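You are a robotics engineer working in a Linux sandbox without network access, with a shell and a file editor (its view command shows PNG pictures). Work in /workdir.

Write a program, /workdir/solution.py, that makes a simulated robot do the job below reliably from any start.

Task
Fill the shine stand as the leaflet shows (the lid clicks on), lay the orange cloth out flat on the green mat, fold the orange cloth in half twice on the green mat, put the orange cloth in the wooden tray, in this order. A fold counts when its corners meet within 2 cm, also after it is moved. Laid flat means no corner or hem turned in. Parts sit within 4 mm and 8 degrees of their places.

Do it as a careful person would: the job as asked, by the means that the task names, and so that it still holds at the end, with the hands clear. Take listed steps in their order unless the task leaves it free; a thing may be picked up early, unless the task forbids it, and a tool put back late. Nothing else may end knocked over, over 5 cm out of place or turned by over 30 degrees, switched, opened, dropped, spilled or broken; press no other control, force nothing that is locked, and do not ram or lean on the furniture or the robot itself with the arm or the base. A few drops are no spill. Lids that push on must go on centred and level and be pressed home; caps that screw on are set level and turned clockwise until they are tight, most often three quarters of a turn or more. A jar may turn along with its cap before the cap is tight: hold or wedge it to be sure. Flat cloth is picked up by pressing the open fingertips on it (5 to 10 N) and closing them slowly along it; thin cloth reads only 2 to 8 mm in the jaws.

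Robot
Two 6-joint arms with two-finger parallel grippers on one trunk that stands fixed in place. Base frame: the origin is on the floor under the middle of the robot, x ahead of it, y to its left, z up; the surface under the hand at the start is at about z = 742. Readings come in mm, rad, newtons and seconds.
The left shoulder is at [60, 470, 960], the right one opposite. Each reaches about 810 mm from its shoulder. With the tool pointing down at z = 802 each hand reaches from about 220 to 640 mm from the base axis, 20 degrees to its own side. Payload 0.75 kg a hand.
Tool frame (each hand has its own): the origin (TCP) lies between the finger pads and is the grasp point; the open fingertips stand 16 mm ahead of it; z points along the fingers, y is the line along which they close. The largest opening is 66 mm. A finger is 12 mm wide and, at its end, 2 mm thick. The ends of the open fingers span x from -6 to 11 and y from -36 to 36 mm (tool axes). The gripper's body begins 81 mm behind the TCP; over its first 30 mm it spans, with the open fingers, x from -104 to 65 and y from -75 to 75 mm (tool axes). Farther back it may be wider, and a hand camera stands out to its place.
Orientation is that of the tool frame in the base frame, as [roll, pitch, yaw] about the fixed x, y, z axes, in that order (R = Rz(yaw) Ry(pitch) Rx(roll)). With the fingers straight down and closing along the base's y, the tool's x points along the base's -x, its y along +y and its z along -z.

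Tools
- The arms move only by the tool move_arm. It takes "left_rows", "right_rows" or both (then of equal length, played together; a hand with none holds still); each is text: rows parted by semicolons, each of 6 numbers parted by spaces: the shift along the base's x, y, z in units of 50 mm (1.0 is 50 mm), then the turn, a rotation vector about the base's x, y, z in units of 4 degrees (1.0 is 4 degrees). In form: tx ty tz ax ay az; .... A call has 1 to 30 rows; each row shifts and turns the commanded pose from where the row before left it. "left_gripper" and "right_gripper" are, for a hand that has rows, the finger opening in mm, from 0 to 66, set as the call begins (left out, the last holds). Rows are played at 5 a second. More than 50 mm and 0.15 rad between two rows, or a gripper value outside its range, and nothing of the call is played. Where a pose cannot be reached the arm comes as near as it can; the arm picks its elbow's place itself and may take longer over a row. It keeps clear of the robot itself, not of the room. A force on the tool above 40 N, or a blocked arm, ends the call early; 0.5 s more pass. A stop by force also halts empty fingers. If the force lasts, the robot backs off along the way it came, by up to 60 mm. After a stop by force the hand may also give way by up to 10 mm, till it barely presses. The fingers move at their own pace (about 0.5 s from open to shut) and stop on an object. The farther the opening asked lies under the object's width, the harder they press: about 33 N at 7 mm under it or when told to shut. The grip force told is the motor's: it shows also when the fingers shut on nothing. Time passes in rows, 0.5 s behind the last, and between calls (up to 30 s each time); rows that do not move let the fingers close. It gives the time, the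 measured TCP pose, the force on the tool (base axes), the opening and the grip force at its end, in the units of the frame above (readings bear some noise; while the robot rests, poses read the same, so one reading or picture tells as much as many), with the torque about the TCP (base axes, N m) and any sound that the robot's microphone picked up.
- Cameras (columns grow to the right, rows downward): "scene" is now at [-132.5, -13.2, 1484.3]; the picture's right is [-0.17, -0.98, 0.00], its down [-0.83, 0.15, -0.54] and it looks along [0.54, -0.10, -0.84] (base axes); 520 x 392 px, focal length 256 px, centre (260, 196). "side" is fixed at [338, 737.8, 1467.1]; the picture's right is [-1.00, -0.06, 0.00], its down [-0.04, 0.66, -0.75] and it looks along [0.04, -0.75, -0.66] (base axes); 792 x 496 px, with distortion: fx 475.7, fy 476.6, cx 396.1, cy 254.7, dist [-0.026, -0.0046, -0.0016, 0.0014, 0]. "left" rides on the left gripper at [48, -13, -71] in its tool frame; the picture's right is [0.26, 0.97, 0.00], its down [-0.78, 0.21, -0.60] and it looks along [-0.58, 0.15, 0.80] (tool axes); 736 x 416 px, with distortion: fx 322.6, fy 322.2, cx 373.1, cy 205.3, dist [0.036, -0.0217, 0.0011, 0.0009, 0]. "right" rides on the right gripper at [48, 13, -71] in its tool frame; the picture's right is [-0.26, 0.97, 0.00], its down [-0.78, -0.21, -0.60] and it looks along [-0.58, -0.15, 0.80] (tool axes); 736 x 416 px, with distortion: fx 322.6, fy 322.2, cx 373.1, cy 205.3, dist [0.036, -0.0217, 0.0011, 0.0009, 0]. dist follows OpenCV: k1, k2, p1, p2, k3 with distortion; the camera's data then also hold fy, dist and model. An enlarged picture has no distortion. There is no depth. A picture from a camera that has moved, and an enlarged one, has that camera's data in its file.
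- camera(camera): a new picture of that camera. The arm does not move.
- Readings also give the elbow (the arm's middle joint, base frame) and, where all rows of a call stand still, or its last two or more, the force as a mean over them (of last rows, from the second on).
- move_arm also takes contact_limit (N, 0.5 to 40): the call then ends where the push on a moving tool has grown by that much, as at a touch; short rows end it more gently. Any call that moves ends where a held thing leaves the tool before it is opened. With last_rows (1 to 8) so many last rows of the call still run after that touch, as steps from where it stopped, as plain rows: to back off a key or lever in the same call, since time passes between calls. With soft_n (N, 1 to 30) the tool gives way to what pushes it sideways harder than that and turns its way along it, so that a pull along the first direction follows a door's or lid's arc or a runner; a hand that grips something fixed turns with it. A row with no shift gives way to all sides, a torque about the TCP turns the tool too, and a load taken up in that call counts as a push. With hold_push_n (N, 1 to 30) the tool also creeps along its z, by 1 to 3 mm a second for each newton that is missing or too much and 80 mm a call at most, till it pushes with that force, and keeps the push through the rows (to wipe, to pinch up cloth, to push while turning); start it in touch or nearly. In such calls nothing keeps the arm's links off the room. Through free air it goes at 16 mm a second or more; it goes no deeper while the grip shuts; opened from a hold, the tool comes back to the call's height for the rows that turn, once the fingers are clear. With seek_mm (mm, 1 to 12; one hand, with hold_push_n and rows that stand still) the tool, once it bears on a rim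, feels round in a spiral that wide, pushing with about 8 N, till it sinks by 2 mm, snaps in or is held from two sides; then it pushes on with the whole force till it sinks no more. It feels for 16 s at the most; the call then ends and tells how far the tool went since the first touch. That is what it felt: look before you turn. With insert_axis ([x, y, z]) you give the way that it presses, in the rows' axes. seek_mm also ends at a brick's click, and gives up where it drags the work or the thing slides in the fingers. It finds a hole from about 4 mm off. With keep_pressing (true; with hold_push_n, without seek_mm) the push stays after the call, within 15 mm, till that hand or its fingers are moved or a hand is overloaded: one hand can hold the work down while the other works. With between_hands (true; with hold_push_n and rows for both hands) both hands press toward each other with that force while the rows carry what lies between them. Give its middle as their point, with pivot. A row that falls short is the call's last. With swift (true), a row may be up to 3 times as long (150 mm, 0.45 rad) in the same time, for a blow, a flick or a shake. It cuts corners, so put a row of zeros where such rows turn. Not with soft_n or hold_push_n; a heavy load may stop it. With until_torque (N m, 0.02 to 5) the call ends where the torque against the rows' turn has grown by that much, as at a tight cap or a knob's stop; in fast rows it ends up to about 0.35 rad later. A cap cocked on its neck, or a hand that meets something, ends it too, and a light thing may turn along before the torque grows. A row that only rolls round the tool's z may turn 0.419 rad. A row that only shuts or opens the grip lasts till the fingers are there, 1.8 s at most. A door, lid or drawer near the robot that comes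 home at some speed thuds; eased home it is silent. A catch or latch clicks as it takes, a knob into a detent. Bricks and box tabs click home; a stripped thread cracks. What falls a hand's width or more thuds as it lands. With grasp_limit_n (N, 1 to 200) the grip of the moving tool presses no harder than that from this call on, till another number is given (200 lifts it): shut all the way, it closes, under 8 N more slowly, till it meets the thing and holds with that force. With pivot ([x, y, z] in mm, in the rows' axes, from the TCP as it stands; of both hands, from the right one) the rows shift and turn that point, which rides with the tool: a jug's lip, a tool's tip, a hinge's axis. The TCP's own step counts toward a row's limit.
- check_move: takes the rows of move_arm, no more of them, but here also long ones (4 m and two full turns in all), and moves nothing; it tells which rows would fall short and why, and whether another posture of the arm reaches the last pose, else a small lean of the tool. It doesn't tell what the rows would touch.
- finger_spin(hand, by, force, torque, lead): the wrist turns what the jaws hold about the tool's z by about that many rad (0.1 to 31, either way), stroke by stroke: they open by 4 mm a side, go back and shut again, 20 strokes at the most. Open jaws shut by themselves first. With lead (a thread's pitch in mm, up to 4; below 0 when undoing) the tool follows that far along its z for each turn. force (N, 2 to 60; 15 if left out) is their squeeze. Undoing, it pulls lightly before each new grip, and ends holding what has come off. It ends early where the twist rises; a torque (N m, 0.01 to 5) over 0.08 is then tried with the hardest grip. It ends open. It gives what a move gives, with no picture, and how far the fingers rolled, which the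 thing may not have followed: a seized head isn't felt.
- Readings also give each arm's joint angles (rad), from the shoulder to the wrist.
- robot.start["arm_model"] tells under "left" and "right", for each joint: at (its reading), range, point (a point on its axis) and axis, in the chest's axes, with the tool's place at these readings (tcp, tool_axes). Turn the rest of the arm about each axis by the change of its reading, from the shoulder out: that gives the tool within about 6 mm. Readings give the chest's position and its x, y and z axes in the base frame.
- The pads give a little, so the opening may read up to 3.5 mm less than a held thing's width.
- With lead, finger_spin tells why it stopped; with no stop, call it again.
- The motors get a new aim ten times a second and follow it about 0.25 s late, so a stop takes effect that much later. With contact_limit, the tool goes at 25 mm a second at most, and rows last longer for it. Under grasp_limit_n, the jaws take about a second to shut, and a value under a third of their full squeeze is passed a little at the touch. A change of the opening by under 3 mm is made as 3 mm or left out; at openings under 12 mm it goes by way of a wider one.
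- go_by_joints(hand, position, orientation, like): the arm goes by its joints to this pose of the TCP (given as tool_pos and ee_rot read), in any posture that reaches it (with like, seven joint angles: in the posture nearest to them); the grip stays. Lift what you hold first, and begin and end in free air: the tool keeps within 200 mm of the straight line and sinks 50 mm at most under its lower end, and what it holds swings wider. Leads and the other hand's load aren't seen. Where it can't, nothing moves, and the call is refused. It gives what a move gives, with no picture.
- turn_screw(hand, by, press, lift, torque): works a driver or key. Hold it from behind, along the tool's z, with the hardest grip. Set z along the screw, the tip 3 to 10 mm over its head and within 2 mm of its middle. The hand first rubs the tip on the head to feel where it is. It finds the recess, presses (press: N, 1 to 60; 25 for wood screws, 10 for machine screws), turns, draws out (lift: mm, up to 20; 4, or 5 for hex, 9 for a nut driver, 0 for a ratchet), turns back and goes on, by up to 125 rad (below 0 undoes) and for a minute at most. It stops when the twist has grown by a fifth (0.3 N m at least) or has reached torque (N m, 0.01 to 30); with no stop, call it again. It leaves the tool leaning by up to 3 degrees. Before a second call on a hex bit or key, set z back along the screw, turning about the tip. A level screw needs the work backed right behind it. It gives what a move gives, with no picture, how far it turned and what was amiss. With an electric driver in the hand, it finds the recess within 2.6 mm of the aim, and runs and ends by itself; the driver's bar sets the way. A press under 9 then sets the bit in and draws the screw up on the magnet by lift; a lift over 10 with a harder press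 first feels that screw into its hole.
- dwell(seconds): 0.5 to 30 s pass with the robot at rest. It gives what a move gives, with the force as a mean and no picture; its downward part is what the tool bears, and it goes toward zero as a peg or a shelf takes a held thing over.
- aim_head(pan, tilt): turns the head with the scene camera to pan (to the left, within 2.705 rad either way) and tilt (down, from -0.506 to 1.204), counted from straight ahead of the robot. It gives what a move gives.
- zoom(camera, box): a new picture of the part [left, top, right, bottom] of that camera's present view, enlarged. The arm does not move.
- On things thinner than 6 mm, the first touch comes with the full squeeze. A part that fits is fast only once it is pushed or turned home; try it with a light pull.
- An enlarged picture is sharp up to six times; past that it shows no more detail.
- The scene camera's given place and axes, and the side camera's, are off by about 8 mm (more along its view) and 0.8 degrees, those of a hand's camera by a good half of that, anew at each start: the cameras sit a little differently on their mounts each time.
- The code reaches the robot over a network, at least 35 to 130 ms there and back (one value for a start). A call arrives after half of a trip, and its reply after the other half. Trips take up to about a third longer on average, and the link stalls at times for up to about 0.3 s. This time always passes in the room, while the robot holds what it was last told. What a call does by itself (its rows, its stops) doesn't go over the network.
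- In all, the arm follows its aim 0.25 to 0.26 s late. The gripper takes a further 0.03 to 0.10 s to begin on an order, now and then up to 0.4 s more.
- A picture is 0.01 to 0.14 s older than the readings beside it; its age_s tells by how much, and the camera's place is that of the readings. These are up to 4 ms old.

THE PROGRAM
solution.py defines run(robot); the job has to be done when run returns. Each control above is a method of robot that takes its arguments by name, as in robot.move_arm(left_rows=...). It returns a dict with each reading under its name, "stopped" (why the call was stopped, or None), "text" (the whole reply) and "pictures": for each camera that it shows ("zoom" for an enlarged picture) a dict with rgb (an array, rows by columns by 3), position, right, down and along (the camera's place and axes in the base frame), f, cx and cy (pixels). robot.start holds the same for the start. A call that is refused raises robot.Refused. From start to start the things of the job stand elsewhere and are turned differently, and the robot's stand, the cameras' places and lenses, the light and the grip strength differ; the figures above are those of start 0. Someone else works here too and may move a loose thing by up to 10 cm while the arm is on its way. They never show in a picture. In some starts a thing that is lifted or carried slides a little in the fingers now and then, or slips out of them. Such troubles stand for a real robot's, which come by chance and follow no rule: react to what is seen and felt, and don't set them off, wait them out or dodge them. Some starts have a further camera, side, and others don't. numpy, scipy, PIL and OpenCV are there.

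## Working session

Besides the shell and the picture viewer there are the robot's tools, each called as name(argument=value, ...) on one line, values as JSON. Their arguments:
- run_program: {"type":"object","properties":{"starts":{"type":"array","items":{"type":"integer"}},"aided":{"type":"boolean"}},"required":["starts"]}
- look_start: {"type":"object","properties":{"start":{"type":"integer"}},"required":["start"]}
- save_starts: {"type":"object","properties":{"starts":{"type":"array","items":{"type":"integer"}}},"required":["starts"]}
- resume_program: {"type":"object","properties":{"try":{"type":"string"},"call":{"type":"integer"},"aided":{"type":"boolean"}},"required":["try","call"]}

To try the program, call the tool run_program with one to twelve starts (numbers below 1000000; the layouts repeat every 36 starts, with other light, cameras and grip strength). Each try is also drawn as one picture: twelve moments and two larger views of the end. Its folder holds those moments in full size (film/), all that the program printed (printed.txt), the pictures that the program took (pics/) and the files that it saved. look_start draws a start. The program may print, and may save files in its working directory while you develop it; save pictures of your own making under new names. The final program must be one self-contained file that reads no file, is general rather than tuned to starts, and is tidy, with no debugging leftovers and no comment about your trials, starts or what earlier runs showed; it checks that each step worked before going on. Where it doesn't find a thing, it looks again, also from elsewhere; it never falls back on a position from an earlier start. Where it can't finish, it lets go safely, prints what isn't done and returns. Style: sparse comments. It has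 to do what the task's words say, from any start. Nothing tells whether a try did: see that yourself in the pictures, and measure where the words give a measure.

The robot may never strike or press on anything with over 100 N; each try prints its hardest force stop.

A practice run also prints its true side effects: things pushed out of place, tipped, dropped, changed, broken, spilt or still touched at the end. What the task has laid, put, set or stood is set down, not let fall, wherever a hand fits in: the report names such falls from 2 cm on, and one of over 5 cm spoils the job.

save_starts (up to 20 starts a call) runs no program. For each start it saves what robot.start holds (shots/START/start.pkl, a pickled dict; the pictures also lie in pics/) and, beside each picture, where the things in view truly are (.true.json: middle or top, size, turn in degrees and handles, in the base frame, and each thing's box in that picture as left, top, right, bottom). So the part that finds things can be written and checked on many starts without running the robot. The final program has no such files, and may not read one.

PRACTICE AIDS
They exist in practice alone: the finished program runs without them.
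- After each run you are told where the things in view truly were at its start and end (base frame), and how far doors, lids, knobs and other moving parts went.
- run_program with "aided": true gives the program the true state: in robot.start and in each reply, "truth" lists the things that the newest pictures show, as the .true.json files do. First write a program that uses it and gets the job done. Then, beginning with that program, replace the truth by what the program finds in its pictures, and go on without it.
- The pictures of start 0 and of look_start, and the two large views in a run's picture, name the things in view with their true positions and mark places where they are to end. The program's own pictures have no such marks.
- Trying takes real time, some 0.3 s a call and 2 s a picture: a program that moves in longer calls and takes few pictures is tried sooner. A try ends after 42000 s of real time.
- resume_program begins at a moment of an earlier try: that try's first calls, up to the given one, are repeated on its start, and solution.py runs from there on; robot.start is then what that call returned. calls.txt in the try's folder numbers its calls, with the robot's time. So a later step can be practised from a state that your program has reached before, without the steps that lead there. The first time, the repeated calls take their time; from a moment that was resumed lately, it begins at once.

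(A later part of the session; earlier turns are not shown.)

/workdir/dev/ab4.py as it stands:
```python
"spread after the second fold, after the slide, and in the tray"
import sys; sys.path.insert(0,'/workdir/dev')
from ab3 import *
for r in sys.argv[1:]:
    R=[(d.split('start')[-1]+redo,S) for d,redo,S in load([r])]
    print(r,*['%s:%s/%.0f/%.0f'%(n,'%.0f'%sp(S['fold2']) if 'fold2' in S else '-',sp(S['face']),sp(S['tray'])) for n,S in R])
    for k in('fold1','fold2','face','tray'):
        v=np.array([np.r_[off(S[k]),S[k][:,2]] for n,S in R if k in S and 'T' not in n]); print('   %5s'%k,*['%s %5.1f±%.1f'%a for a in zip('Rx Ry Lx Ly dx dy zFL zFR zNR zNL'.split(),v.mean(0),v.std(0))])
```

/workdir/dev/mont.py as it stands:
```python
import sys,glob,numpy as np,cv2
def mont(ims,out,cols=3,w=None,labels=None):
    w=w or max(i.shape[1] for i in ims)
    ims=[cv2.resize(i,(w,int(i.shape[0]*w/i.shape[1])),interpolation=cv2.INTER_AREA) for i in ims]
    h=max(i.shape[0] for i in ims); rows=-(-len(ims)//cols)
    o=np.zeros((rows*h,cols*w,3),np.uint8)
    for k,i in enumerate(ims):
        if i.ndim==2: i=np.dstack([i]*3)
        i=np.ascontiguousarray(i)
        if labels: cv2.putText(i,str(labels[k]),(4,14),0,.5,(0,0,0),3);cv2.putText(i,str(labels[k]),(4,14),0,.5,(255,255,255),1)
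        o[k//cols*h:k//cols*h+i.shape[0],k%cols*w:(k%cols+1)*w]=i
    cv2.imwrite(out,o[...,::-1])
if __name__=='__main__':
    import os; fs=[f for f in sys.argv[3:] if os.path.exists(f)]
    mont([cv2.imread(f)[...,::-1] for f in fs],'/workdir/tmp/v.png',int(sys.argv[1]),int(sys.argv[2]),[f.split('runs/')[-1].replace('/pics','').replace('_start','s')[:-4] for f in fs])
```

run_program(starts=[216,217,218,219,220,221,222,223,224,225,226,227], aided=true)

```text
start 216: the program ran to its end; ended at 530 s after 351 calls; force stops 0; side effects: none; picture: runs/088_start216/film.png
truly, at the start (base frame, mm): small wax tin middle [300.0, 303.0, 754.0], turned -103.0 degrees; white lotion bottle middle [324.0, 372.0, 775.0], turned -62.0 degrees; red shine brush middle [318.0, 179.0, 755.0], turned 57.0 degrees; dauber middle [405.0, 330.0, 797.0], turned -90.0 degrees; blue tin lid middle [480.0, 353.0, 745.0], turned -23.0 degrees; orange cloth middle [514.0, -100.0, 753.0], its own corners [[633.0, -42.0, 745.0], [636.0, -200.0, 743.0], [414.0, -211.0, 743.0], [396.0, 55.0, 743.0]], 52% lying open; green mat top [495.0, -100.0, 742.0], turned -90.0 degrees; wooden tray top [465.0, -450.0, 745.0], turned -90.0 degrees; steel shank middle [355.0, 450.0, 762.0], turned 0.0 degrees; cork filler middle [460.0, 450.0, 762.0], turned 0.0 degrees; pale heel lift middle [355.0, 541.0, 763.0], turned -90.0 degrees; dark heel lift middle [460.0, 541.0, 763.0], turned -90.0 degrees; wooden tray middle [465.0, -450.0, 753.0], turned -90.0 degrees
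truly, at the end (base frame, mm): small wax tin middle [495.0, 276.0, 762.0], turned -42.0 degrees; white lotion bottle middle [496.0, 180.0, 783.0], turned -77.0 degrees; red shine brush middle [557.0, 250.0, 763.0], turned 90.0 degrees; dauber middle [555.0, 159.0, 801.0], turned -106.0 degrees; blue tin lid middle [495.0, 276.0, 774.0], turned -98.0 degrees; orange cloth middle [464.0, -444.0, 750.0], its own corners [[560.0, -375.0, 757.0], [549.0, -383.0, 746.0], [550.0, -379.0, 747.0], [557.0, -386.0, 755.0]], 25% lying open; green mat top [495.0, -100.0, 742.0], turned -90.0 degrees; wooden tray top [465.0, -450.0, 745.0], turned -90.0 degrees; steel shank middle [355.0, 450.0, 762.0], turned 0.0 degrees; pale heel lift middle [355.0, 541.0, 763.0], turned -90.0 degrees; dark heel lift middle [355.0, 636.0, 763.0], turned -90.0 degrees; cork filler middle [460.0, 450.0, 762.0], turned 0.0 degrees; dark heel lift middle [460.0, 541.0, 763.0], turned -90.0 degrees; wooden tray middle [465.0, -450.0, 753.0], turned -90.0 degrees; pale heel lift middle [460.0, 636.0, 763.0], turned -90.0 degrees; steel toe plate middle [566.0, 538.0, 761.0], turned -90.0 degrees
The job is done.

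start 217: the program ran to its end; ended at 491 s after 329 calls; force stops 0; side effects: none; picture: runs/088_start217/film.png
truly, at the start (base frame, mm): small wax tin middle [241.0, 160.0, 754.0], turned 138.0 degrees; white lotion bottle middle [260.0, 334.0, 775.0], turned 57.0 degrees; red shine brush middle [347.0, 161.0, 756.0], turned 128.0 degrees; dauber middle [355.0, 330.0, 797.0], turned -90.0 degrees; blue tin lid middle [252.0, 263.0, 745.0], turned 96.0 degrees; orange cloth middle [457.0, -59.0, 753.0], its own corners [[545.0, 43.0, 744.0], [607.0, -102.0, 743.0], [417.0, -199.0, 743.0], [280.0, 29.0, 743.0]], 52% lying open; green mat top [445.0, -100.0, 742.0], turned -90.0 degrees; wooden tray top [415.0, -450.0, 745.0], turned -90.0 degrees
truly, at the end (base frame, mm): small wax tin middle [445.0, 276.0, 762.0], turned 124.0 degrees; white lotion bottle middle [445.0, 181.0, 783.0], turned 28.0 degrees; red shine brush middle [505.0, 251.0, 763.0], turned 90.0 degrees; dauber middle [506.0, 158.0, 801.0], turned -90.0 degrees; blue tin lid middle [445.0, 276.0, 774.0], turned 111.0 degrees; orange cloth middle [414.0, -443.0, 750.0], its own corners [[504.0, -369.0, 754.0], [496.0, -372.0, 746.0], [500.0, -374.0, 747.0], [497.0, -377.0, 751.0]], 26% lying open; green mat top [445.0, -100.0, 742.0], turned -90.0 degrees; wooden tray top [415.0, -450.0, 745.0], turned -90.0 degrees; steel shank middle [305.0, 450.0, 762.0], turned 0.0 degrees; pale heel lift middle [305.0, 541.0, 763.0], turned -90.0 degrees; cork filler middle [410.0, 450.0, 762.0], turned 0.0 degrees; dark heel lift middle [410.0, 541.0, 763.0], turned -90.0 degrees; wooden tray middle [415.0, -450.0, 753.0], turned -90.0 degrees; dark heel lift middle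 [305.0, 636.0, 763.0], turned -90.0 degrees; pale heel lift middle [410.0, 636.0, 763.0], turned -90.0 degrees; steel toe plate middle [516.0, 538.0, 761.0], turned -90.0 degrees
The job is done.

start 218: the program ran to its end; ended at 482 s after 316 calls; force stops 0; side effects: none; picture: runs/088_start218/film.png
truly, at the start (base frame, mm): small wax tin middle [346.0, 220.0, 754.0], turned -91.0 degrees; white lotion bottle middle [277.0, 337.0, 775.0], turned 16.0 degrees; red shine brush middle [412.0, 205.0, 755.0], turned -93.0 degrees; dauber middle [405.0, 330.0, 797.0], turned -90.0 degrees; blue tin lid middle [487.0, 374.0, 745.0], turned 3.0 degrees; orange cloth middle [465.0, -57.0, 753.0], its own corners [[538.0, 55.0, 744.0], [622.0, -76.0, 743.0], [438.0, -206.0, 743.0], [276.0, 5.0, 743.0]], 52% lying open; green mat top [495.0, -100.0, 742.0], turned -90.0 degrees; wooden tray top [465.0, -450.0, 745.0], turned -90.0 degrees; cork filler middle [460.0, 450.0, 762.0], turned 0.0 degrees; steel shank middle [355.0, 450.0, 762.0], turned 0.0 degrees; dark heel lift middle [460.0, 541.0, 763.0], turned -90.0 degrees; pale heel lift middle [355.0, 541.0, 763.0], turned -90.0 degrees; steel toe plate middle [566.0, 538.0, 761.0], turned -90.0 degrees; pale heel lift middle [460.0, 636.0, 763.0], turned -90.0 degrees; dark heel lift middle [355.0, 636.0, 763.0], turned -90.0 degrees; ribbed top piece middle [565.0, 636.0, 763.0], turned -90.0 degrees
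truly, at the end (base frame, mm): small wax tin middle [495.0, 276.0, 762.0], turned -84.0 degrees; white lotion bottle middle [495.0, 181.0, 783.0], turned 16.0 degrees; red shine brush middle [555.0, 251.0, 763.0], turned -90.0 degrees; dauber middle [556.0, 159.0, 801.0], turned -106.0 degrees; blue tin lid middle [495.0, 276.0, 774.0], turned -73.0 degrees; orange cloth middle [461.0, -443.0, 750.0], its own corners [[546.0, -365.0, 752.0], [545.0, -373.0, 746.0], [548.0, -376.0, 746.0], [533.0, -364.0, 751.0]], 25% lying open; green mat top [495.0, -100.0, 742.0], turned -90.0 degrees; wooden tray top [465.0, -450.0, 745.0], turned -90.0 degrees; steel shank middle [355.0, 450.0, 762.0], turned 0.0 degrees; pale heel lift middle [355.0, 541.0, 763.0], turned -90.0 degrees; cork filler middle [460.0, 450.0, 762.0], turned 0.0 degrees; dark heel lift middle [355.0, 636.0, 763.0], turned -90.0 degrees; dark heel lift middle [460.0, 541.0, 763.0], turned -90.0 degrees; wooden tray middle [465.0, -450.0, 753.0], turned -90.0 degrees; pale heel lift middle [460.0, 636.0, 763.0], turned -90.0 degrees; steel toe plate middle [566.0, 538.0, 761.0], turned -90.0 degrees
The job is done.

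start 219: the program ran to its end; ended at 483 s after 320 calls; force stops 0; side effects: none; picture: runs/088_start219/film.png
truly, at the start (base frame, mm): small wax tin middle [305.0, 183.0, 754.0], turned 148.0 degrees; white lotion bottle middle [502.0, 366.0, 775.0], turned 154.0 degrees; red shine brush middle [406.0, 233.0, 755.0], turned -81.0 degrees; dauber middle [405.0, 330.0, 797.0], turned -90.0 degrees; blue tin lid middle [332.0, 305.0, 745.0], turned -2.0 degrees; orange cloth middle [461.0, -102.0, 753.0], its own corners [[550.0, -2.0, 744.0], [613.0, -147.0, 743.0], [410.0, -242.0, 743.0], [287.0, -8.0, 743.0]], 52% lying open; green mat top [495.0, -100.0, 742.0], turned -90.0 degrees; wooden tray top [465.0, -450.0, 745.0], turned -90.0 degrees; steel shank middle [355.0, 450.0, 762.0], turned 0.0 degrees; cork filler middle [460.0, 450.0, 762.0], turned 0.0 degrees
truly, at the end (base frame, mm): small wax tin middle [495.0, 274.0, 762.0], turned 177.0 degrees; white lotion bottle middle [496.0, 179.0, 783.0], turned 140.0 degrees; red shine brush middle [555.0, 251.0, 763.0], turned -90.0 degrees; dauber middle [556.0, 159.0, 801.0], turned -106.0 degrees; blue tin lid middle [495.0, 274.0, 774.0], turned -2.0 degrees; orange cloth middle [461.0, -450.0, 750.0], its own corners [[547.0, -374.0, 755.0], [547.0, -379.0, 746.0], [548.0, -380.0, 747.0], [534.0, -383.0, 752.0]], 26% lying open; green mat top [495.0, -100.0, 742.0], turned -90.0 degrees; wooden tray top [465.0, -450.0, 745.0], turned -90.0 degrees; steel shank middle [355.0, 450.0, 762.0], turned 0.0 degrees; pale heel lift middle [355.0, 541.0, 763.0], turned -90.0 degrees; dark heel lift middle [355.0, 636.0, 763.0], turned -90.0 degrees; cork filler middle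 [460.0, 450.0, 762.0], turned 0.0 degrees; dark heel lift middle [460.0, 541.0, 763.0], turned -90.0 degrees; wooden tray middle [465.0, -450.0, 753.0], turned -90.0 degrees; pale heel lift middle [460.0, 636.0, 763.0], turned -90.0 degrees; steel toe plate middle [566.0, 538.0, 761.0], turned -90.0 degrees
The job is done.

start 220: the program ran to its end; ended at 448 s after 311 calls; force stops 0; side effects: none; picture: runs/088_start220/film.png
truly, at the start (base frame, mm): small wax tin middle [480.0, 358.0, 754.0], turned 55.0 degrees; white lotion bottle middle [297.0, 305.0, 775.0], turned -129.0 degrees; red shine brush middle [370.0, 193.0, 755.0], turned 87.0 degrees; dauber middle [405.0, 330.0, 797.0], turned -90.0 degrees; blue tin lid middle [298.0, 380.0, 745.0], turned 7.0 degrees; orange cloth middle [519.0, -73.0, 753.0], its own corners [[587.0, 42.0, 745.0], [676.0, -89.0, 743.0], [500.0, -219.0, 743.0], [331.0, -14.0, 743.0]], 52% lying open; green mat top [495.0, -100.0, 742.0], turned -90.0 degrees; wooden tray top [465.0, -450.0, 745.0], turned -90.0 degrees; steel shank middle [355.0, 450.0, 762.0], turned 0.0 degrees; cork filler middle [460.0, 450.0, 762.0], turned 0.0 degrees; pale heel lift middle [355.0, 541.0, 763.0], turned -90.0 degrees; dark heel lift middle [460.0, 541.0, 763.0], turned -90.0 degrees
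truly, at the end (base frame, mm): small wax tin middle [495.0, 276.0, 762.0], turned -49.0 degrees; white lotion bottle middle [495.0, 181.0, 783.0], turned -129.0 degrees; red shine brush middle [556.0, 251.0, 763.0], turned 90.0 degrees; dauber middle [556.0, 159.0, 801.0], turned -105.0 degrees; blue tin lid middle [495.0, 276.0, 774.0], turned 52.0 degrees; orange cloth middle [464.0, -444.0, 750.0], its own corners [[556.0, -373.0, 753.0], [551.0, -376.0, 746.0], [553.0, -378.0, 747.0], [544.0, -378.0, 751.0]], 26% lying open; green mat top [495.0, -100.0, 742.0], turned -90.0 degrees; wooden tray top [465.0, -450.0, 745.0], turned -90.0 degrees; steel shank middle [355.0, 450.0, 762.0], turned 0.0 degrees; pale heel lift middle [355.0, 541.0, 763.0], turned -90.0 degrees; dark heel lift middle [355.0, 636.0, 763.0], turned -90.0 degrees; cork filler middle [460.0, 450.0, 762.0], turned 0.0 degrees; dark heel lift middle [460.0, 541.0, 763.0], turned -90.0 degrees; wooden tray middle [465.0, -450.0, 753.0], turned -90.0 degrees; pale heel lift middle [460.0, 636.0, 763.0], turned -90.0 degrees; steel toe plate middle [566.0, 538.0, 761.0], turned -90.0 degrees
The job is done.

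start 221: the program ran to its end; ended at 272 s after 205 calls; force stops 0; side effects: none; picture: runs/088_start221/film.png
truly, at the start (base frame, mm): small wax tin middle [346.0, 110.0, 754.0], turned 154.0 degrees; white lotion bottle middle [350.0, 237.0, 775.0], turned -147.0 degrees; red shine brush middle [446.0, 107.0, 756.0], turned 115.0 degrees; dauber middle [455.0, 280.0, 797.0], turned -90.0 degrees; blue tin lid middle [590.0, 302.0, 745.0], turned -35.0 degrees; orange cloth middle [527.0, -128.0, 753.0], its own corners [[588.0, -11.0, 744.0], [685.0, -136.0, 743.0], [512.0, -275.0, 743.0], [336.0, -83.0, 743.0]], 51% lying open; green mat top [545.0, -150.0, 742.0], turned -90.0 degrees; wooden tray top [515.0, -500.0, 745.0], turned -90.0 degrees; steel shank middle [405.0, 400.0, 762.0], turned 0.0 degrees; cork filler middle [510.0, 400.0, 762.0], turned 0.0 degrees; pale heel lift middle [405.0, 491.0, 763.0], turned -90.0 degrees; dark heel lift middle [510.0, 491.0, 763.0], turned -90.0 degrees
truly, at the end (base frame, mm): small wax tin middle [545.0, 225.0, 762.0], turned -172.0 degrees; white lotion bottle middle [545.0, 131.0, 783.0], turned -132.0 degrees; red shine brush middle [605.0, 199.0, 763.0], turned 90.0 degrees; dauber middle [605.0, 109.0, 801.0], turned -91.0 degrees; blue tin lid middle [545.0, 225.0, 774.0], turned 10.0 degrees; orange cloth middle [539.0, -119.0, 753.0], its own corners [[584.0, -2.0, 744.0], [686.0, -133.0, 743.0], [584.0, -240.0, 743.0], [368.0, -49.0, 743.0]], 44% lying open; green mat top [545.0, -150.0, 742.0], turned -90.0 degrees; wooden tray top [515.0, -500.0, 745.0], turned -90.0 degrees; pale heel lift middle [405.0, 491.0, 763.0], turned -90.0 degrees; steel shank middle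 [405.0, 400.0, 762.0], turned 0.0 degrees; dark heel lift middle [405.0, 586.0, 763.0], turned -90.0 degrees; dark heel lift middle [510.0, 491.0, 763.0], turned -90.0 degrees; cork filler middle [510.0, 400.0, 762.0], turned 0.0 degrees; wooden tray middle [515.0, -500.0, 753.0], turned -90.0 degrees; pale heel lift middle [510.0, 586.0, 763.0], turned -90.0 degrees; steel toe plate middle [616.0, 488.0, 761.0], turned -90.0 degrees
Laying the cloth out again: a move was cut short
Trying again: no two corners of the cloth are in sight
Trying again: no two corners of the cloth are in sight
Trying again: no two corners of the cloth are in sight
Laying the cloth out again: no two corners of the cloth are in sight
Trying again: no two corners of the cloth are in sight
Trying again: no two corners of the cloth are in sight
Trying again: no two corners of the cloth are in sight
Laying the cloth out again: no two corners of the cloth are in sight
Stopped: the cloth could not be folded neatly. Not done: lay the cloth flat and fold it twice; put the cloth in the tray.

start 222: the program ran to its end; ended at 444 s after 310 calls; force stops 0; side effects: none; picture: runs/088_start222/film.png
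truly, at the start (base frame, mm): small wax tin middle [318.0, 138.0, 756.0], turned -92.0 degrees; white lotion bottle middle [314.0, 367.0, 775.0], turned -25.0 degrees; red shine brush middle [323.0, 255.0, 755.0], turned 140.0 degrees; dauber middle [405.0, 330.0, 797.0], turned -90.0 degrees; blue tin lid middle [543.0, 363.0, 745.0], turned -177.0 degrees; orange cloth middle [486.0, -140.0, 753.0], its own corners [[595.0, -63.0, 744.0], [622.0, -219.0, 743.0], [404.0, -266.0, 743.0], [335.0, -11.0, 743.0]], 52% lying open; green mat top [495.0, -100.0, 742.0], turned -90.0 degrees; wooden tray top [465.0, -450.0, 745.0], turned -90.0 degrees; steel shank middle [355.0, 450.0, 762.0], turned 0.0 degrees; cork filler middle [460.0, 450.0, 762.0], turned 0.0 degrees; wooden tray middle [465.0, -450.0, 753.0], turned -90.0 degrees
truly, at the end (base frame, mm): small wax tin middle [495.0, 275.0, 762.0], turned -76.0 degrees; white lotion bottle middle [495.0, 181.0, 783.0], turned -40.0 degrees; red shine brush middle [555.0, 251.0, 763.0], turned 90.0 degrees; dauber middle [556.0, 159.0, 801.0], turned -105.0 degrees; blue tin lid middle [495.0, 275.0, 774.0], turned -149.0 degrees; orange cloth middle [464.0, -444.0, 750.0], its own corners [[554.0, -371.0, 751.0], [548.0, -373.0, 746.0], [550.0, -375.0, 747.0], [543.0, -376.0, 749.0]], 26% lying open; green mat top [495.0, -100.0, 742.0], turned -90.0 degrees; wooden tray top [465.0, -450.0, 745.0], turned -90.0 degrees; steel shank middle [355.0, 450.0, 762.0], turned 0.0 degrees; pale heel lift middle [355.0, 541.0, 763.0], turned -90.0 degrees; cork filler middle [460.0, 450.0, 762.0], turned 0.0 degrees; dark heel lift middle [355.0, 636.0, 763.0], turned -90.0 degrees; dark heel lift middle [460.0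, 541.0, 763.0], turned -90.0 degrees; wooden tray middle [465.0, -450.0, 753.0], turned -90.0 degrees; pale heel lift middle [460.0, 636.0, 763.0], turned -90.0 degrees; steel toe plate middle [566.0, 538.0, 761.0], turned -90.0 degrees
The job is done.

start 223: the program ran to its end; ended at 467 s after 317 calls; force stops 0; side effects: none; picture: runs/088_start223/film.png
truly, at the start (base frame, mm): small wax tin middle [250.0, 124.0, 754.0], turned -81.0 degrees; white lotion bottle middle [274.0, 306.0, 775.0], turned 52.0 degrees; red shine brush middle [348.0, 124.0, 755.0], turned 99.0 degrees; dauber middle [355.0, 280.0, 797.0], turned -90.0 degrees; blue tin lid middle [246.0, 223.0, 745.0], turned 100.0 degrees; orange cloth middle [448.0, -110.0, 753.0], its own corners [[516.0, 4.0, 744.0], [603.0, -128.0, 743.0], [424.0, -259.0, 743.0], [261.0, -54.0, 743.0]], 51% lying open; green mat top [445.0, -150.0, 742.0], turned -90.0 degrees; wooden tray top [415.0, -500.0, 745.0], turned -90.0 degrees; cork filler middle [410.0, 400.0, 762.0], turned 0.0 degrees; steel shank middle [305.0, 400.0, 762.0], turned 0.0 degrees; dark heel lift middle [410.0, 491.0, 763.0], turned -90.0 degrees; pale heel lift middle [305.0, 491.0, 763.0], turned -90.0 degrees; leaflet middle [779.0, 50.0, 873.0], turned -90.0 degrees; steel toe plate middle [516.0, 488.0, 761.0], turned -90.0 degrees
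truly, at the end (base frame, mm): small wax tin middle [445.0, 226.0, 762.0], turned -97.0 degrees; white lotion bottle middle [445.0, 131.0, 783.0], turned 37.0 degrees; red shine brush middle [506.0, 200.0, 763.0], turned 90.0 degrees; dauber middle [506.0, 109.0, 801.0], turned -105.0 degrees; blue tin lid middle [445.0, 226.0, 774.0], turned 144.0 degrees; orange cloth middle [417.0, -496.0, 750.0], its own corners [[504.0, -418.0, 753.0], [500.0, -426.0, 746.0], [504.0, -424.0, 747.0], [494.0, -421.0, 750.0]], 26% lying open; green mat top [445.0, -150.0, 742.0], turned -90.0 degrees; wooden tray top [415.0, -500.0, 745.0], turned -90.0 degrees; pale heel lift middle [305.0, 491.0, 763.0], turned -90.0 degrees; steel shank middle [305.0, 400.0, 762.0], turned 0.0 degrees; dark heel lift middle [305.0, 586.0, 763.0], turned -90.0 degrees; dark heel lift middle [410.0, 491.0, 763.0], turned -90.0 degrees; cork filler middle [410.0, 400.0, 762.0], turned 0.0 degrees; wooden tray middle [415.0, -500.0, 753.0], turned -90.0 degrees; pale heel lift middle [410.0, 586.0, 763.0], turned -90.0 degrees; steel toe plate middle [516.0, 488.0, 761.0], turned -90.0 degrees
The job is done.

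start 224: the program ran to its end; ended at 561 s after 380 calls; force stops 0; side effects: none; picture: runs/088_start224/film.png
truly, at the start (base frame, mm): small wax tin middle [295.0, 96.0, 754.0], turned 152.0 degrees; white lotion bottle middle [288.0, 283.0, 775.0], turned -95.0 degrees; red shine brush middle [386.0, 135.0, 755.0], turned 112.0 degrees; dauber middle [405.0, 230.0, 797.0], turned -90.0 degrees; blue tin lid middle [295.0, 210.0, 745.0], turned -87.0 degrees; orange cloth middle [543.0, -167.0, 753.0], its own corners [[643.0, -81.0, 744.0], [688.0, -232.0, 743.0], [471.0, -297.0, 743.0], [381.0, -54.0, 743.0]], 52% lying open; green mat top [495.0, -200.0, 742.0], turned -90.0 degrees; wooden tray top [465.0, -550.0, 745.0], turned -90.0 degrees; steel shank middle [355.0, 350.0, 762.0], turned 0.0 degrees; cork filler middle [460.0, 350.0, 762.0], turned 0.0 degrees
truly, at the end (base frame, mm): small wax tin middle [495.0, 176.0, 762.0], turned -177.0 degrees; white lotion bottle middle [496.0, 80.0, 783.0], turned -124.0 degrees; red shine brush middle [556.0, 150.0, 763.0], turned 90.0 degrees; dauber middle [556.0, 58.0, 801.0], turned -109.0 degrees; blue tin lid middle [495.0, 176.0, 774.0], turned -177.0 degrees; orange cloth middle [459.0, -545.0, 751.0], its own corners [[549.0, -479.0, 757.0], [546.0, -475.0, 746.0], [545.0, -475.0, 747.0], [544.0, -487.0, 751.0]], 26% lying open; green mat top [495.0, -200.0, 742.0], turned -90.0 degrees; wooden tray top [465.0, -550.0, 745.0], turned -90.0 degrees; pale heel lift middle [355.0, 441.0, 763.0], turned -90.0 degrees; dark heel lift middle [355.0, 536.0, 763.0], turned -90.0 degrees; steel shank middle [355.0, 350.0, 762.0], turned 0.0 degrees; dark heel lift middle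 [460.0, 441.0, 763.0], turned -90.0 degrees; pale heel lift middle [460.0, 536.0, 763.0], turned -90.0 degrees; cork filler middle [460.0, 350.0, 762.0], turned 0.0 degrees; wooden tray middle [465.0, -550.0, 753.0], turned -90.0 degrees; steel toe plate middle [566.0, 438.0, 761.0], turned -90.0 degrees
The job is done.

start 225: the program ran to its end; ended at 592 s after 398 calls; force stops 0; side effects: none; picture: runs/088_start225/film.png
truly, at the start (base frame, mm): small wax tin middle [344.0, 170.0, 754.0], turned -172.0 degrees; white lotion bottle middle [506.0, 380.0, 775.0], turned -176.0 degrees; red shine brush middle [409.0, 196.0, 755.0], turned -93.0 degrees; dauber middle [405.0, 330.0, 797.0], turned -90.0 degrees; blue tin lid middle [342.0, 270.0, 745.0], turned 82.0 degrees; orange cloth middle [488.0, -37.0, 753.0], its own corners [[560.0, 77.0, 744.0], [645.0, -59.0, 743.0], [465.0, -181.0, 743.0], [301.0, 25.0, 743.0]], 52% lying open; green mat top [495.0, -100.0, 742.0], turned -90.0 degrees; wooden tray top [465.0, -450.0, 745.0], turned -90.0 degrees; steel shank middle [355.0, 450.0, 762.0], turned 0.0 degrees; cork filler middle [460.0, 450.0, 762.0], turned 0.0 degrees; pale heel lift middle [355.0, 541.0, 763.0], turned -90.0 degrees
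truly, at the end (base frame, mm): small wax tin middle [495.0, 276.0, 762.0], turned -173.0 degrees; white lotion bottle middle [497.0, 181.0, 783.0], turned 169.0 degrees; red shine brush middle [557.0, 250.0, 763.0], turned -90.0 degrees; dauber middle [556.0, 159.0, 801.0], turned -105.0 degrees; blue tin lid middle [495.0, 276.0, 774.0], turned 52.0 degrees; orange cloth middle [463.0, -106.0, 743.0], its own corners [[643.0, 52.0, 745.0], [643.0, -238.0, 743.0], [294.0, -256.0, 743.0], [292.0, 41.0, 743.0]], 99% lying open; green mat top [495.0, -100.0, 742.0], turned -90.0 degrees; wooden tray top [465.0, -450.0, 745.0], turned -90.0 degrees; steel shank middle [355.0, 450.0, 762.0], turned 0.0 degrees; pale heel lift middle [355.0, 541.0, 763.0], turned -90.0 degrees; dark heel lift middle [355.0, 636.0, 763.0], turned -90.0 degrees; cork filler middle [460.0, 450.0, 762.0], turned 0.0 degrees; dark heel lift middle [460.0, 541.0, 763.0], turned -90.0 degrees; wooden tray middle [465.0, -450.0, 753.0], turned -90.0 degrees; pale heel lift middle [460.0, 636.0, 763.0], turned -90.0 degrees; steel toe plate middle [566.0, 538.0, 761.0], turned -90.0 degrees
Laying the cloth out again: the cloth does not lie flat
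Trying again: the cloth was moved
Trying again: the cloth was moved
Trying again: the cloth was moved
Laying the cloth out again: the cloth was moved
Trying again: the cloth was moved
Trying again: the cloth was moved
Trying again: the cloth was moved
Laying the cloth out again: the cloth was moved
Trying again: the cloth was moved
Trying again: the cloth was moved
Trying again: the cloth was moved
Laying the cloth out again: the cloth was moved
Trying again: the cloth was moved
Trying again: the cloth was moved
Trying again: the cloth was moved
Laying the cloth out again: the cloth was moved
Stopped: the cloth could not be folded neatly. Not done: lay the cloth flat and fold it twice; put the cloth in the tray.

start 226: the program ran to its end; ended at 490 s after 328 calls; force stops 0; side effects: none; picture: runs/088_start226/film.png
truly, at the start (base frame, mm): small wax tin middle [313.0, 166.0, 754.0], turned 143.0 degrees; white lotion bottle middle [367.0, 383.0, 775.0], turned 167.0 degrees; red shine brush middle [405.0, 229.0, 755.0], turned -80.0 degrees; dauber middle [405.0, 330.0, 797.0], turned -90.0 degrees; blue tin lid middle [320.0, 289.0, 745.0], turned -137.0 degrees; orange cloth middle [512.0, -77.0, 753.0], its own corners [[587.0, 33.0, 743.0], [668.0, -104.0, 743.0], [482.0, -224.0, 743.0], [328.0, -10.0, 745.0]], 52% lying open; green mat top [495.0, -100.0, 742.0], turned -90.0 degrees; wooden tray top [465.0, -450.0, 745.0], turned -90.0 degrees; steel shank middle [355.0, 450.0, 762.0], turned 0.0 degrees; cork filler middle [460.0, 450.0, 762.0], turned 0.0 degrees; pale heel lift middle [355.0, 541.0, 763.0], turned -90.0 degrees; dark heel lift middle [460.0, 541.0, 763.0], turned -90.0 degrees
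truly, at the end (base frame, mm): white lotion bottle middle [495.0, 181.0, 783.0], turned 167.0 degrees; red shine brush middle [555.0, 250.0, 763.0], turned -90.0 degrees; dauber middle [556.0, 159.0, 801.0], turned -105.0 degrees; blue tin lid middle [495.0, 276.0, 774.0], turned -153.0 degrees; orange cloth middle [459.0, -445.0, 750.0], its own corners [[553.0, -376.0, 751.0], [544.0, -379.0, 746.0], [549.0, -380.0, 747.0], [540.0, -379.0, 750.0]], 26% lying open; green mat top [495.0, -100.0, 742.0], turned -90.0 degrees; wooden tray top [465.0, -450.0, 745.0], turned -90.0 degrees; steel shank middle [355.0, 450.0, 762.0], turned 0.0 degrees; pale heel lift middle [355.0, 541.0, 763.0], turned -90.0 degrees; cork filler middle [460.0, 450.0, 762.0], turned 0.0 degrees; dark heel lift middle [355.0, 636.0, 763.0], turned -90.0 degrees; dark heel lift middle [460.0, 541.0, 763.0], turned -90.0 degrees; wooden tray middle [465.0, -450.0, 753.0], turned -90.0 degrees; pale heel lift middle [460.0, 636.0, 763.0], turned -90.0 degrees; steel toe plate middle [566.0, 538.0, 761.0], turned -90.0 degrees; ribbed top piece middle [565.0, 636.0, 763.0], turned -90.0 degrees
The job is done.

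start 227: the program ran to its end; ended at 468 s after 324 calls; force stops 0; side effects: none; picture: runs/088_start227/film.png
truly, at the start (base frame, mm): small wax tin middle [325.0, 147.0, 754.0], turned -152.0 degrees; white lotion bottle middle [306.0, 364.0, 775.0], turned -131.0 degrees; red shine brush middle [414.0, 207.0, 755.0], turned -83.0 degrees; dauber middle [405.0, 330.0, 797.0], turned -90.0 degrees; blue tin lid middle [334.0, 255.0, 745.0], turned 135.0 degrees; orange cloth middle [540.0, -94.0, 752.0], its own corners [[645.0, -12.0, 744.0], [682.0, -166.0, 743.0], [461.0, -225.0, 743.0], [384.0, 28.0, 743.0]], 53% lying open; green mat top [495.0, -100.0, 742.0], turned -90.0 degrees; wooden tray top [465.0, -450.0, 745.0], turned -90.0 degrees; steel shank middle [355.0, 450.0, 762.0], turned 0.0 degrees; cork filler middle [460.0, 450.0, 762.0], turned 0.0 degrees
truly, at the end (base frame, mm): small wax tin middle [495.0, 275.0, 762.0], turned -136.0 degrees; white lotion bottle middle [495.0, 180.0, 783.0], turned -130.0 degrees; red shine brush middle [555.0, 250.0, 763.0], turned -90.0 degrees; dauber middle [556.0, 158.0, 801.0], turned -105.0 degrees; blue tin lid middle [495.0, 275.0, 774.0], turned 151.0 degrees; orange cloth middle [462.0, -441.0, 750.0], its own corners [[550.0, -366.0, 752.0], [546.0, -372.0, 746.0], [550.0, -373.0, 747.0], [538.0, -371.0, 750.0]], 25% lying open; green mat top [495.0, -100.0, 742.0], turned -90.0 degrees; wooden tray top [465.0, -450.0, 745.0], turned -90.0 degrees; steel shank middle [355.0, 450.0, 762.0], turned 0.0 degrees; pale heel lift middle [355.0, 541.0, 763.0], turned -90.0 degrees; cork filler middle [460.0, 450.0, 762.0], turned 0.0 degrees; dark heel lift middle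 [355.0, 636.0, 763.0], turned -90.0 degrees; dark heel lift middle [460.0, 541.0, 763.0], turned -90.0 degrees; wooden tray middle [465.0, -450.0, 753.0], turned -90.0 degrees; pale heel lift middle [460.0, 636.0, 763.0], turned -90.0 degrees; steel toe plate middle [566.0, 538.0, 761.0], turned -90.0 degrees
The job is done.
```

```bash
cd /workdir; python3 dev/ab3.py 088; python3 dev/ab4.py 088; for f in runs/088_*/log.txt; do echo $f $(grep -h 'SAY\|TROUBLE\|DONE' $f | cut -c1-60 | uniq | tr '\n' '|'); done
```

```text
                         F1 Rx  Ry  Lx  Ly | tray Rx  Ry  Lx  Ly  dx  dy | z | end
495,-100 088_start216  TT  10   2  10  -4  |       4  -1 -11   3   0  -9  | 15  4  5 13  | 17
445,-100 088_start217       9   4   7   5  |      -2  -4  -8   7   0  -2  | 12  4  5  9  | 12
495,-100 088_start218       9   2   6   4  |      -3  -3   1  13  10   7  | 10  4  4  9  | 20
495,-100 088_start219       9   4   7   6  |      -1  -1  -9  13   1   7  | 13  4  5 10  | 16
495,-100 088_start220       8   5   9   4  |      -2  -2  -5  12   1   2  | 11  4  5  9  | 13
495,-100 088_start222       9   2   7   1  |      -2  -2  -5  11   0   0  |  9  4  5  7  | 12
445,-150 088_start223      12   3   8   6  |       2  -4  -3  10   5   3  | 11  4  5  8  | 11
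495,-200 088_start224  TT   5   7   8   1  |       0   1  -8   5  -8  -1  | 15  4  5  9  | 13
495,-100 088_start226      10   0   6   4  |      -1  -5  -3  13   2   0  |  9  4  5  8  | 13
495,-100 088_start227       9   2   7   6  |      -1  -4  -5  12   4   4  | 10  4  5  8  | 13
088 216TT:17/17/17 217:16/14/12 218:17/15/20 219:19/19/16 220:20/15/13 222:20/13/12 223:17/17/11 224TT:21/19/13 226:13/11/13 227:15/15/13
   fold1 Rx   9.4±1.1 Ry   2.8±1.5 Lx   7.1±0.9 Ly   4.5±1.6 dx -294.8±0.7 dy  -5.4±2.3 zFL   1.0±0.0 zFR   1.0±0.0 zNR   2.1±0.8 zNL   3.1±0.3
   fold2 Rx   8.1±1.4 Ry  -2.8±2.3 Lx  -8.8±3.9 Ly   7.9±2.5 dx  -0.1±2.2 dy   2.9±3.1 zFL  13.6±3.7 zFR   1.0±0.0 zNR   1.4±0.5 zNL  10.4±2.1
    face Rx   8.6±1.3 Ry  -2.5±1.7 Lx  -9.9±3.0 Ly   7.1±2.8 dx   0.5±2.4 dy   3.3±3.4 zFL   9.4±3.0 zFR   1.0±0.0 zNR   1.6±0.5 zNL   7.1±1.9
    tray Rx  -1.2±1.4 Ry  -3.1±1.3 Lx  -4.6±2.9 Ly  11.4±1.9 dx   3.1±3.1 dy   2.6±3.1 zFL  10.6±1.3 zFR   4.0±0.0 zNR   4.9±0.3 zNL   8.5±0.9
runs/088_start216/log.txt DONE|
runs/088_start217/log.txt DONE|
runs/088_start218/log.txt DONE|
runs/088_start219/log.txt DONE|
runs/088_start220/log.txt DONE|
runs/088_start221/log.txt SAY turn_over a move was cut short|SAY spread no two corners of the cloth are in sight|SAY turn_over no two corners of the cloth are in sight|TROUBLE the cloth could not be folded neatly|
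runs/088_start222/log.txt DONE|
runs/088_start223/log.txt DONE|
runs/088_start224/log.txt DONE|
runs/088_start225/log.txt SAY flatten the cloth does not lie flat|SAY spread the cloth was moved|SAY turn_over the cloth was moved|SAY spread the cloth was moved|SAY turn_over the cloth was moved|TROUBLE the cloth could not be folded neatly|
runs/088_start226/log.txt DONE|
runs/088_start227/log.txt DONE|
```

```bash
cd /workdir; grep -n 'still\|is_flat\|NOTE flat\|SAY' runs/088_start225/log.txt | head -30 | cut -c1-140; grep -B3 -A3 'cut short' runs/088_start221/log.txt | cut -c1-220; ls runs/088_start225/pics | grep png | tail -42 | tr '\n' ' '; python3 dev/mont.py 2 700 runs/088_start225/v_flat0.png $(ls runs/088_start225/pics/*zoom.png | tail -3)
```

```text
59:still 769 7
62:NOTE flat0 FL,FR,NR,NL [[148,152,3],[148,-138,1],[-201,-156,1],[-203,141,1]] seen 
65:SAY flatten the cloth does not lie flat
66:still 680 147
67:SAY spread the cloth was moved
68:still 687 117
69:SAY spread the cloth was moved
70:still 683 138
71:SAY spread the cloth was moved
72:still 661 119
73:SAY spread the cloth was moved
74:still 688 143
75:SAY turn_over the cloth was moved
76:still 732 155
77:SAY turn_over the cloth was moved
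78:still 634 139
79:SAY turn_over the cloth was moved
80:still 662 121
81:SAY turn_over the cloth was moved
82:still 664 100
83:SAY spread the cloth was moved
84:still 686 128
85:SAY spread the cloth was moved
86:still 667 141
87:SAY spread the cloth was moved
88:still 688 121
89:SAY spread the cloth was moved
90:still 665 104
91:SAY turn_over the cloth was moved
92:still 590 108
shut 178 l 4.8 2.0 -2.1 F0 1 11 o2.3 r -1.6 2.1 -0.3 F0 0 12 o2.3
lift 179 l 4.0 1.4 2.0 F2 -2 -2 o2.1 r 0.8 2.9 4.9 F0 0 -3 o2.3
TEXT 180 left hand out of reach, approached as far as the arm can: row 5 (row 5: joint 6 at its end (1 is at the shoulder); short by 23.0 mm and 0.087 rad)
SAY turn_over a move was cut short
SAY spread no two corners of the cloth are in sight
SAY spread no two corners of the cloth are in sight
SAY spread no two corners of the cloth are in sight
293_right.png 299_zoom.png 303_zoom.png 304_zoom.png 306_right.png 312_zoom.png 316_zoom.png 317_zoom.png 319_right.png 326_zoom.png 330_zoom.png 331_zoom.png 333_right.png 339_zoom.png 344_zoom.png 345_zoom.png 347_right.png 353_zoom.png 358_zoom.png 359_zoom.png 361_right.png 368_zoom.png 372_zoom.png 373_zoom.png 375_right.png 383_zoom.png 387_zoom.png 388_zoom.png 390_right.png 396_zoom.png 400_zoom.png 401_zoom.png 403_right.png 410_zoom.png 415_zoom.png 416_zoom.png 418_right.png 424_zoom.png 428_zoom.png 429_zoom.png 431_right.png 438_zoom.png 
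```

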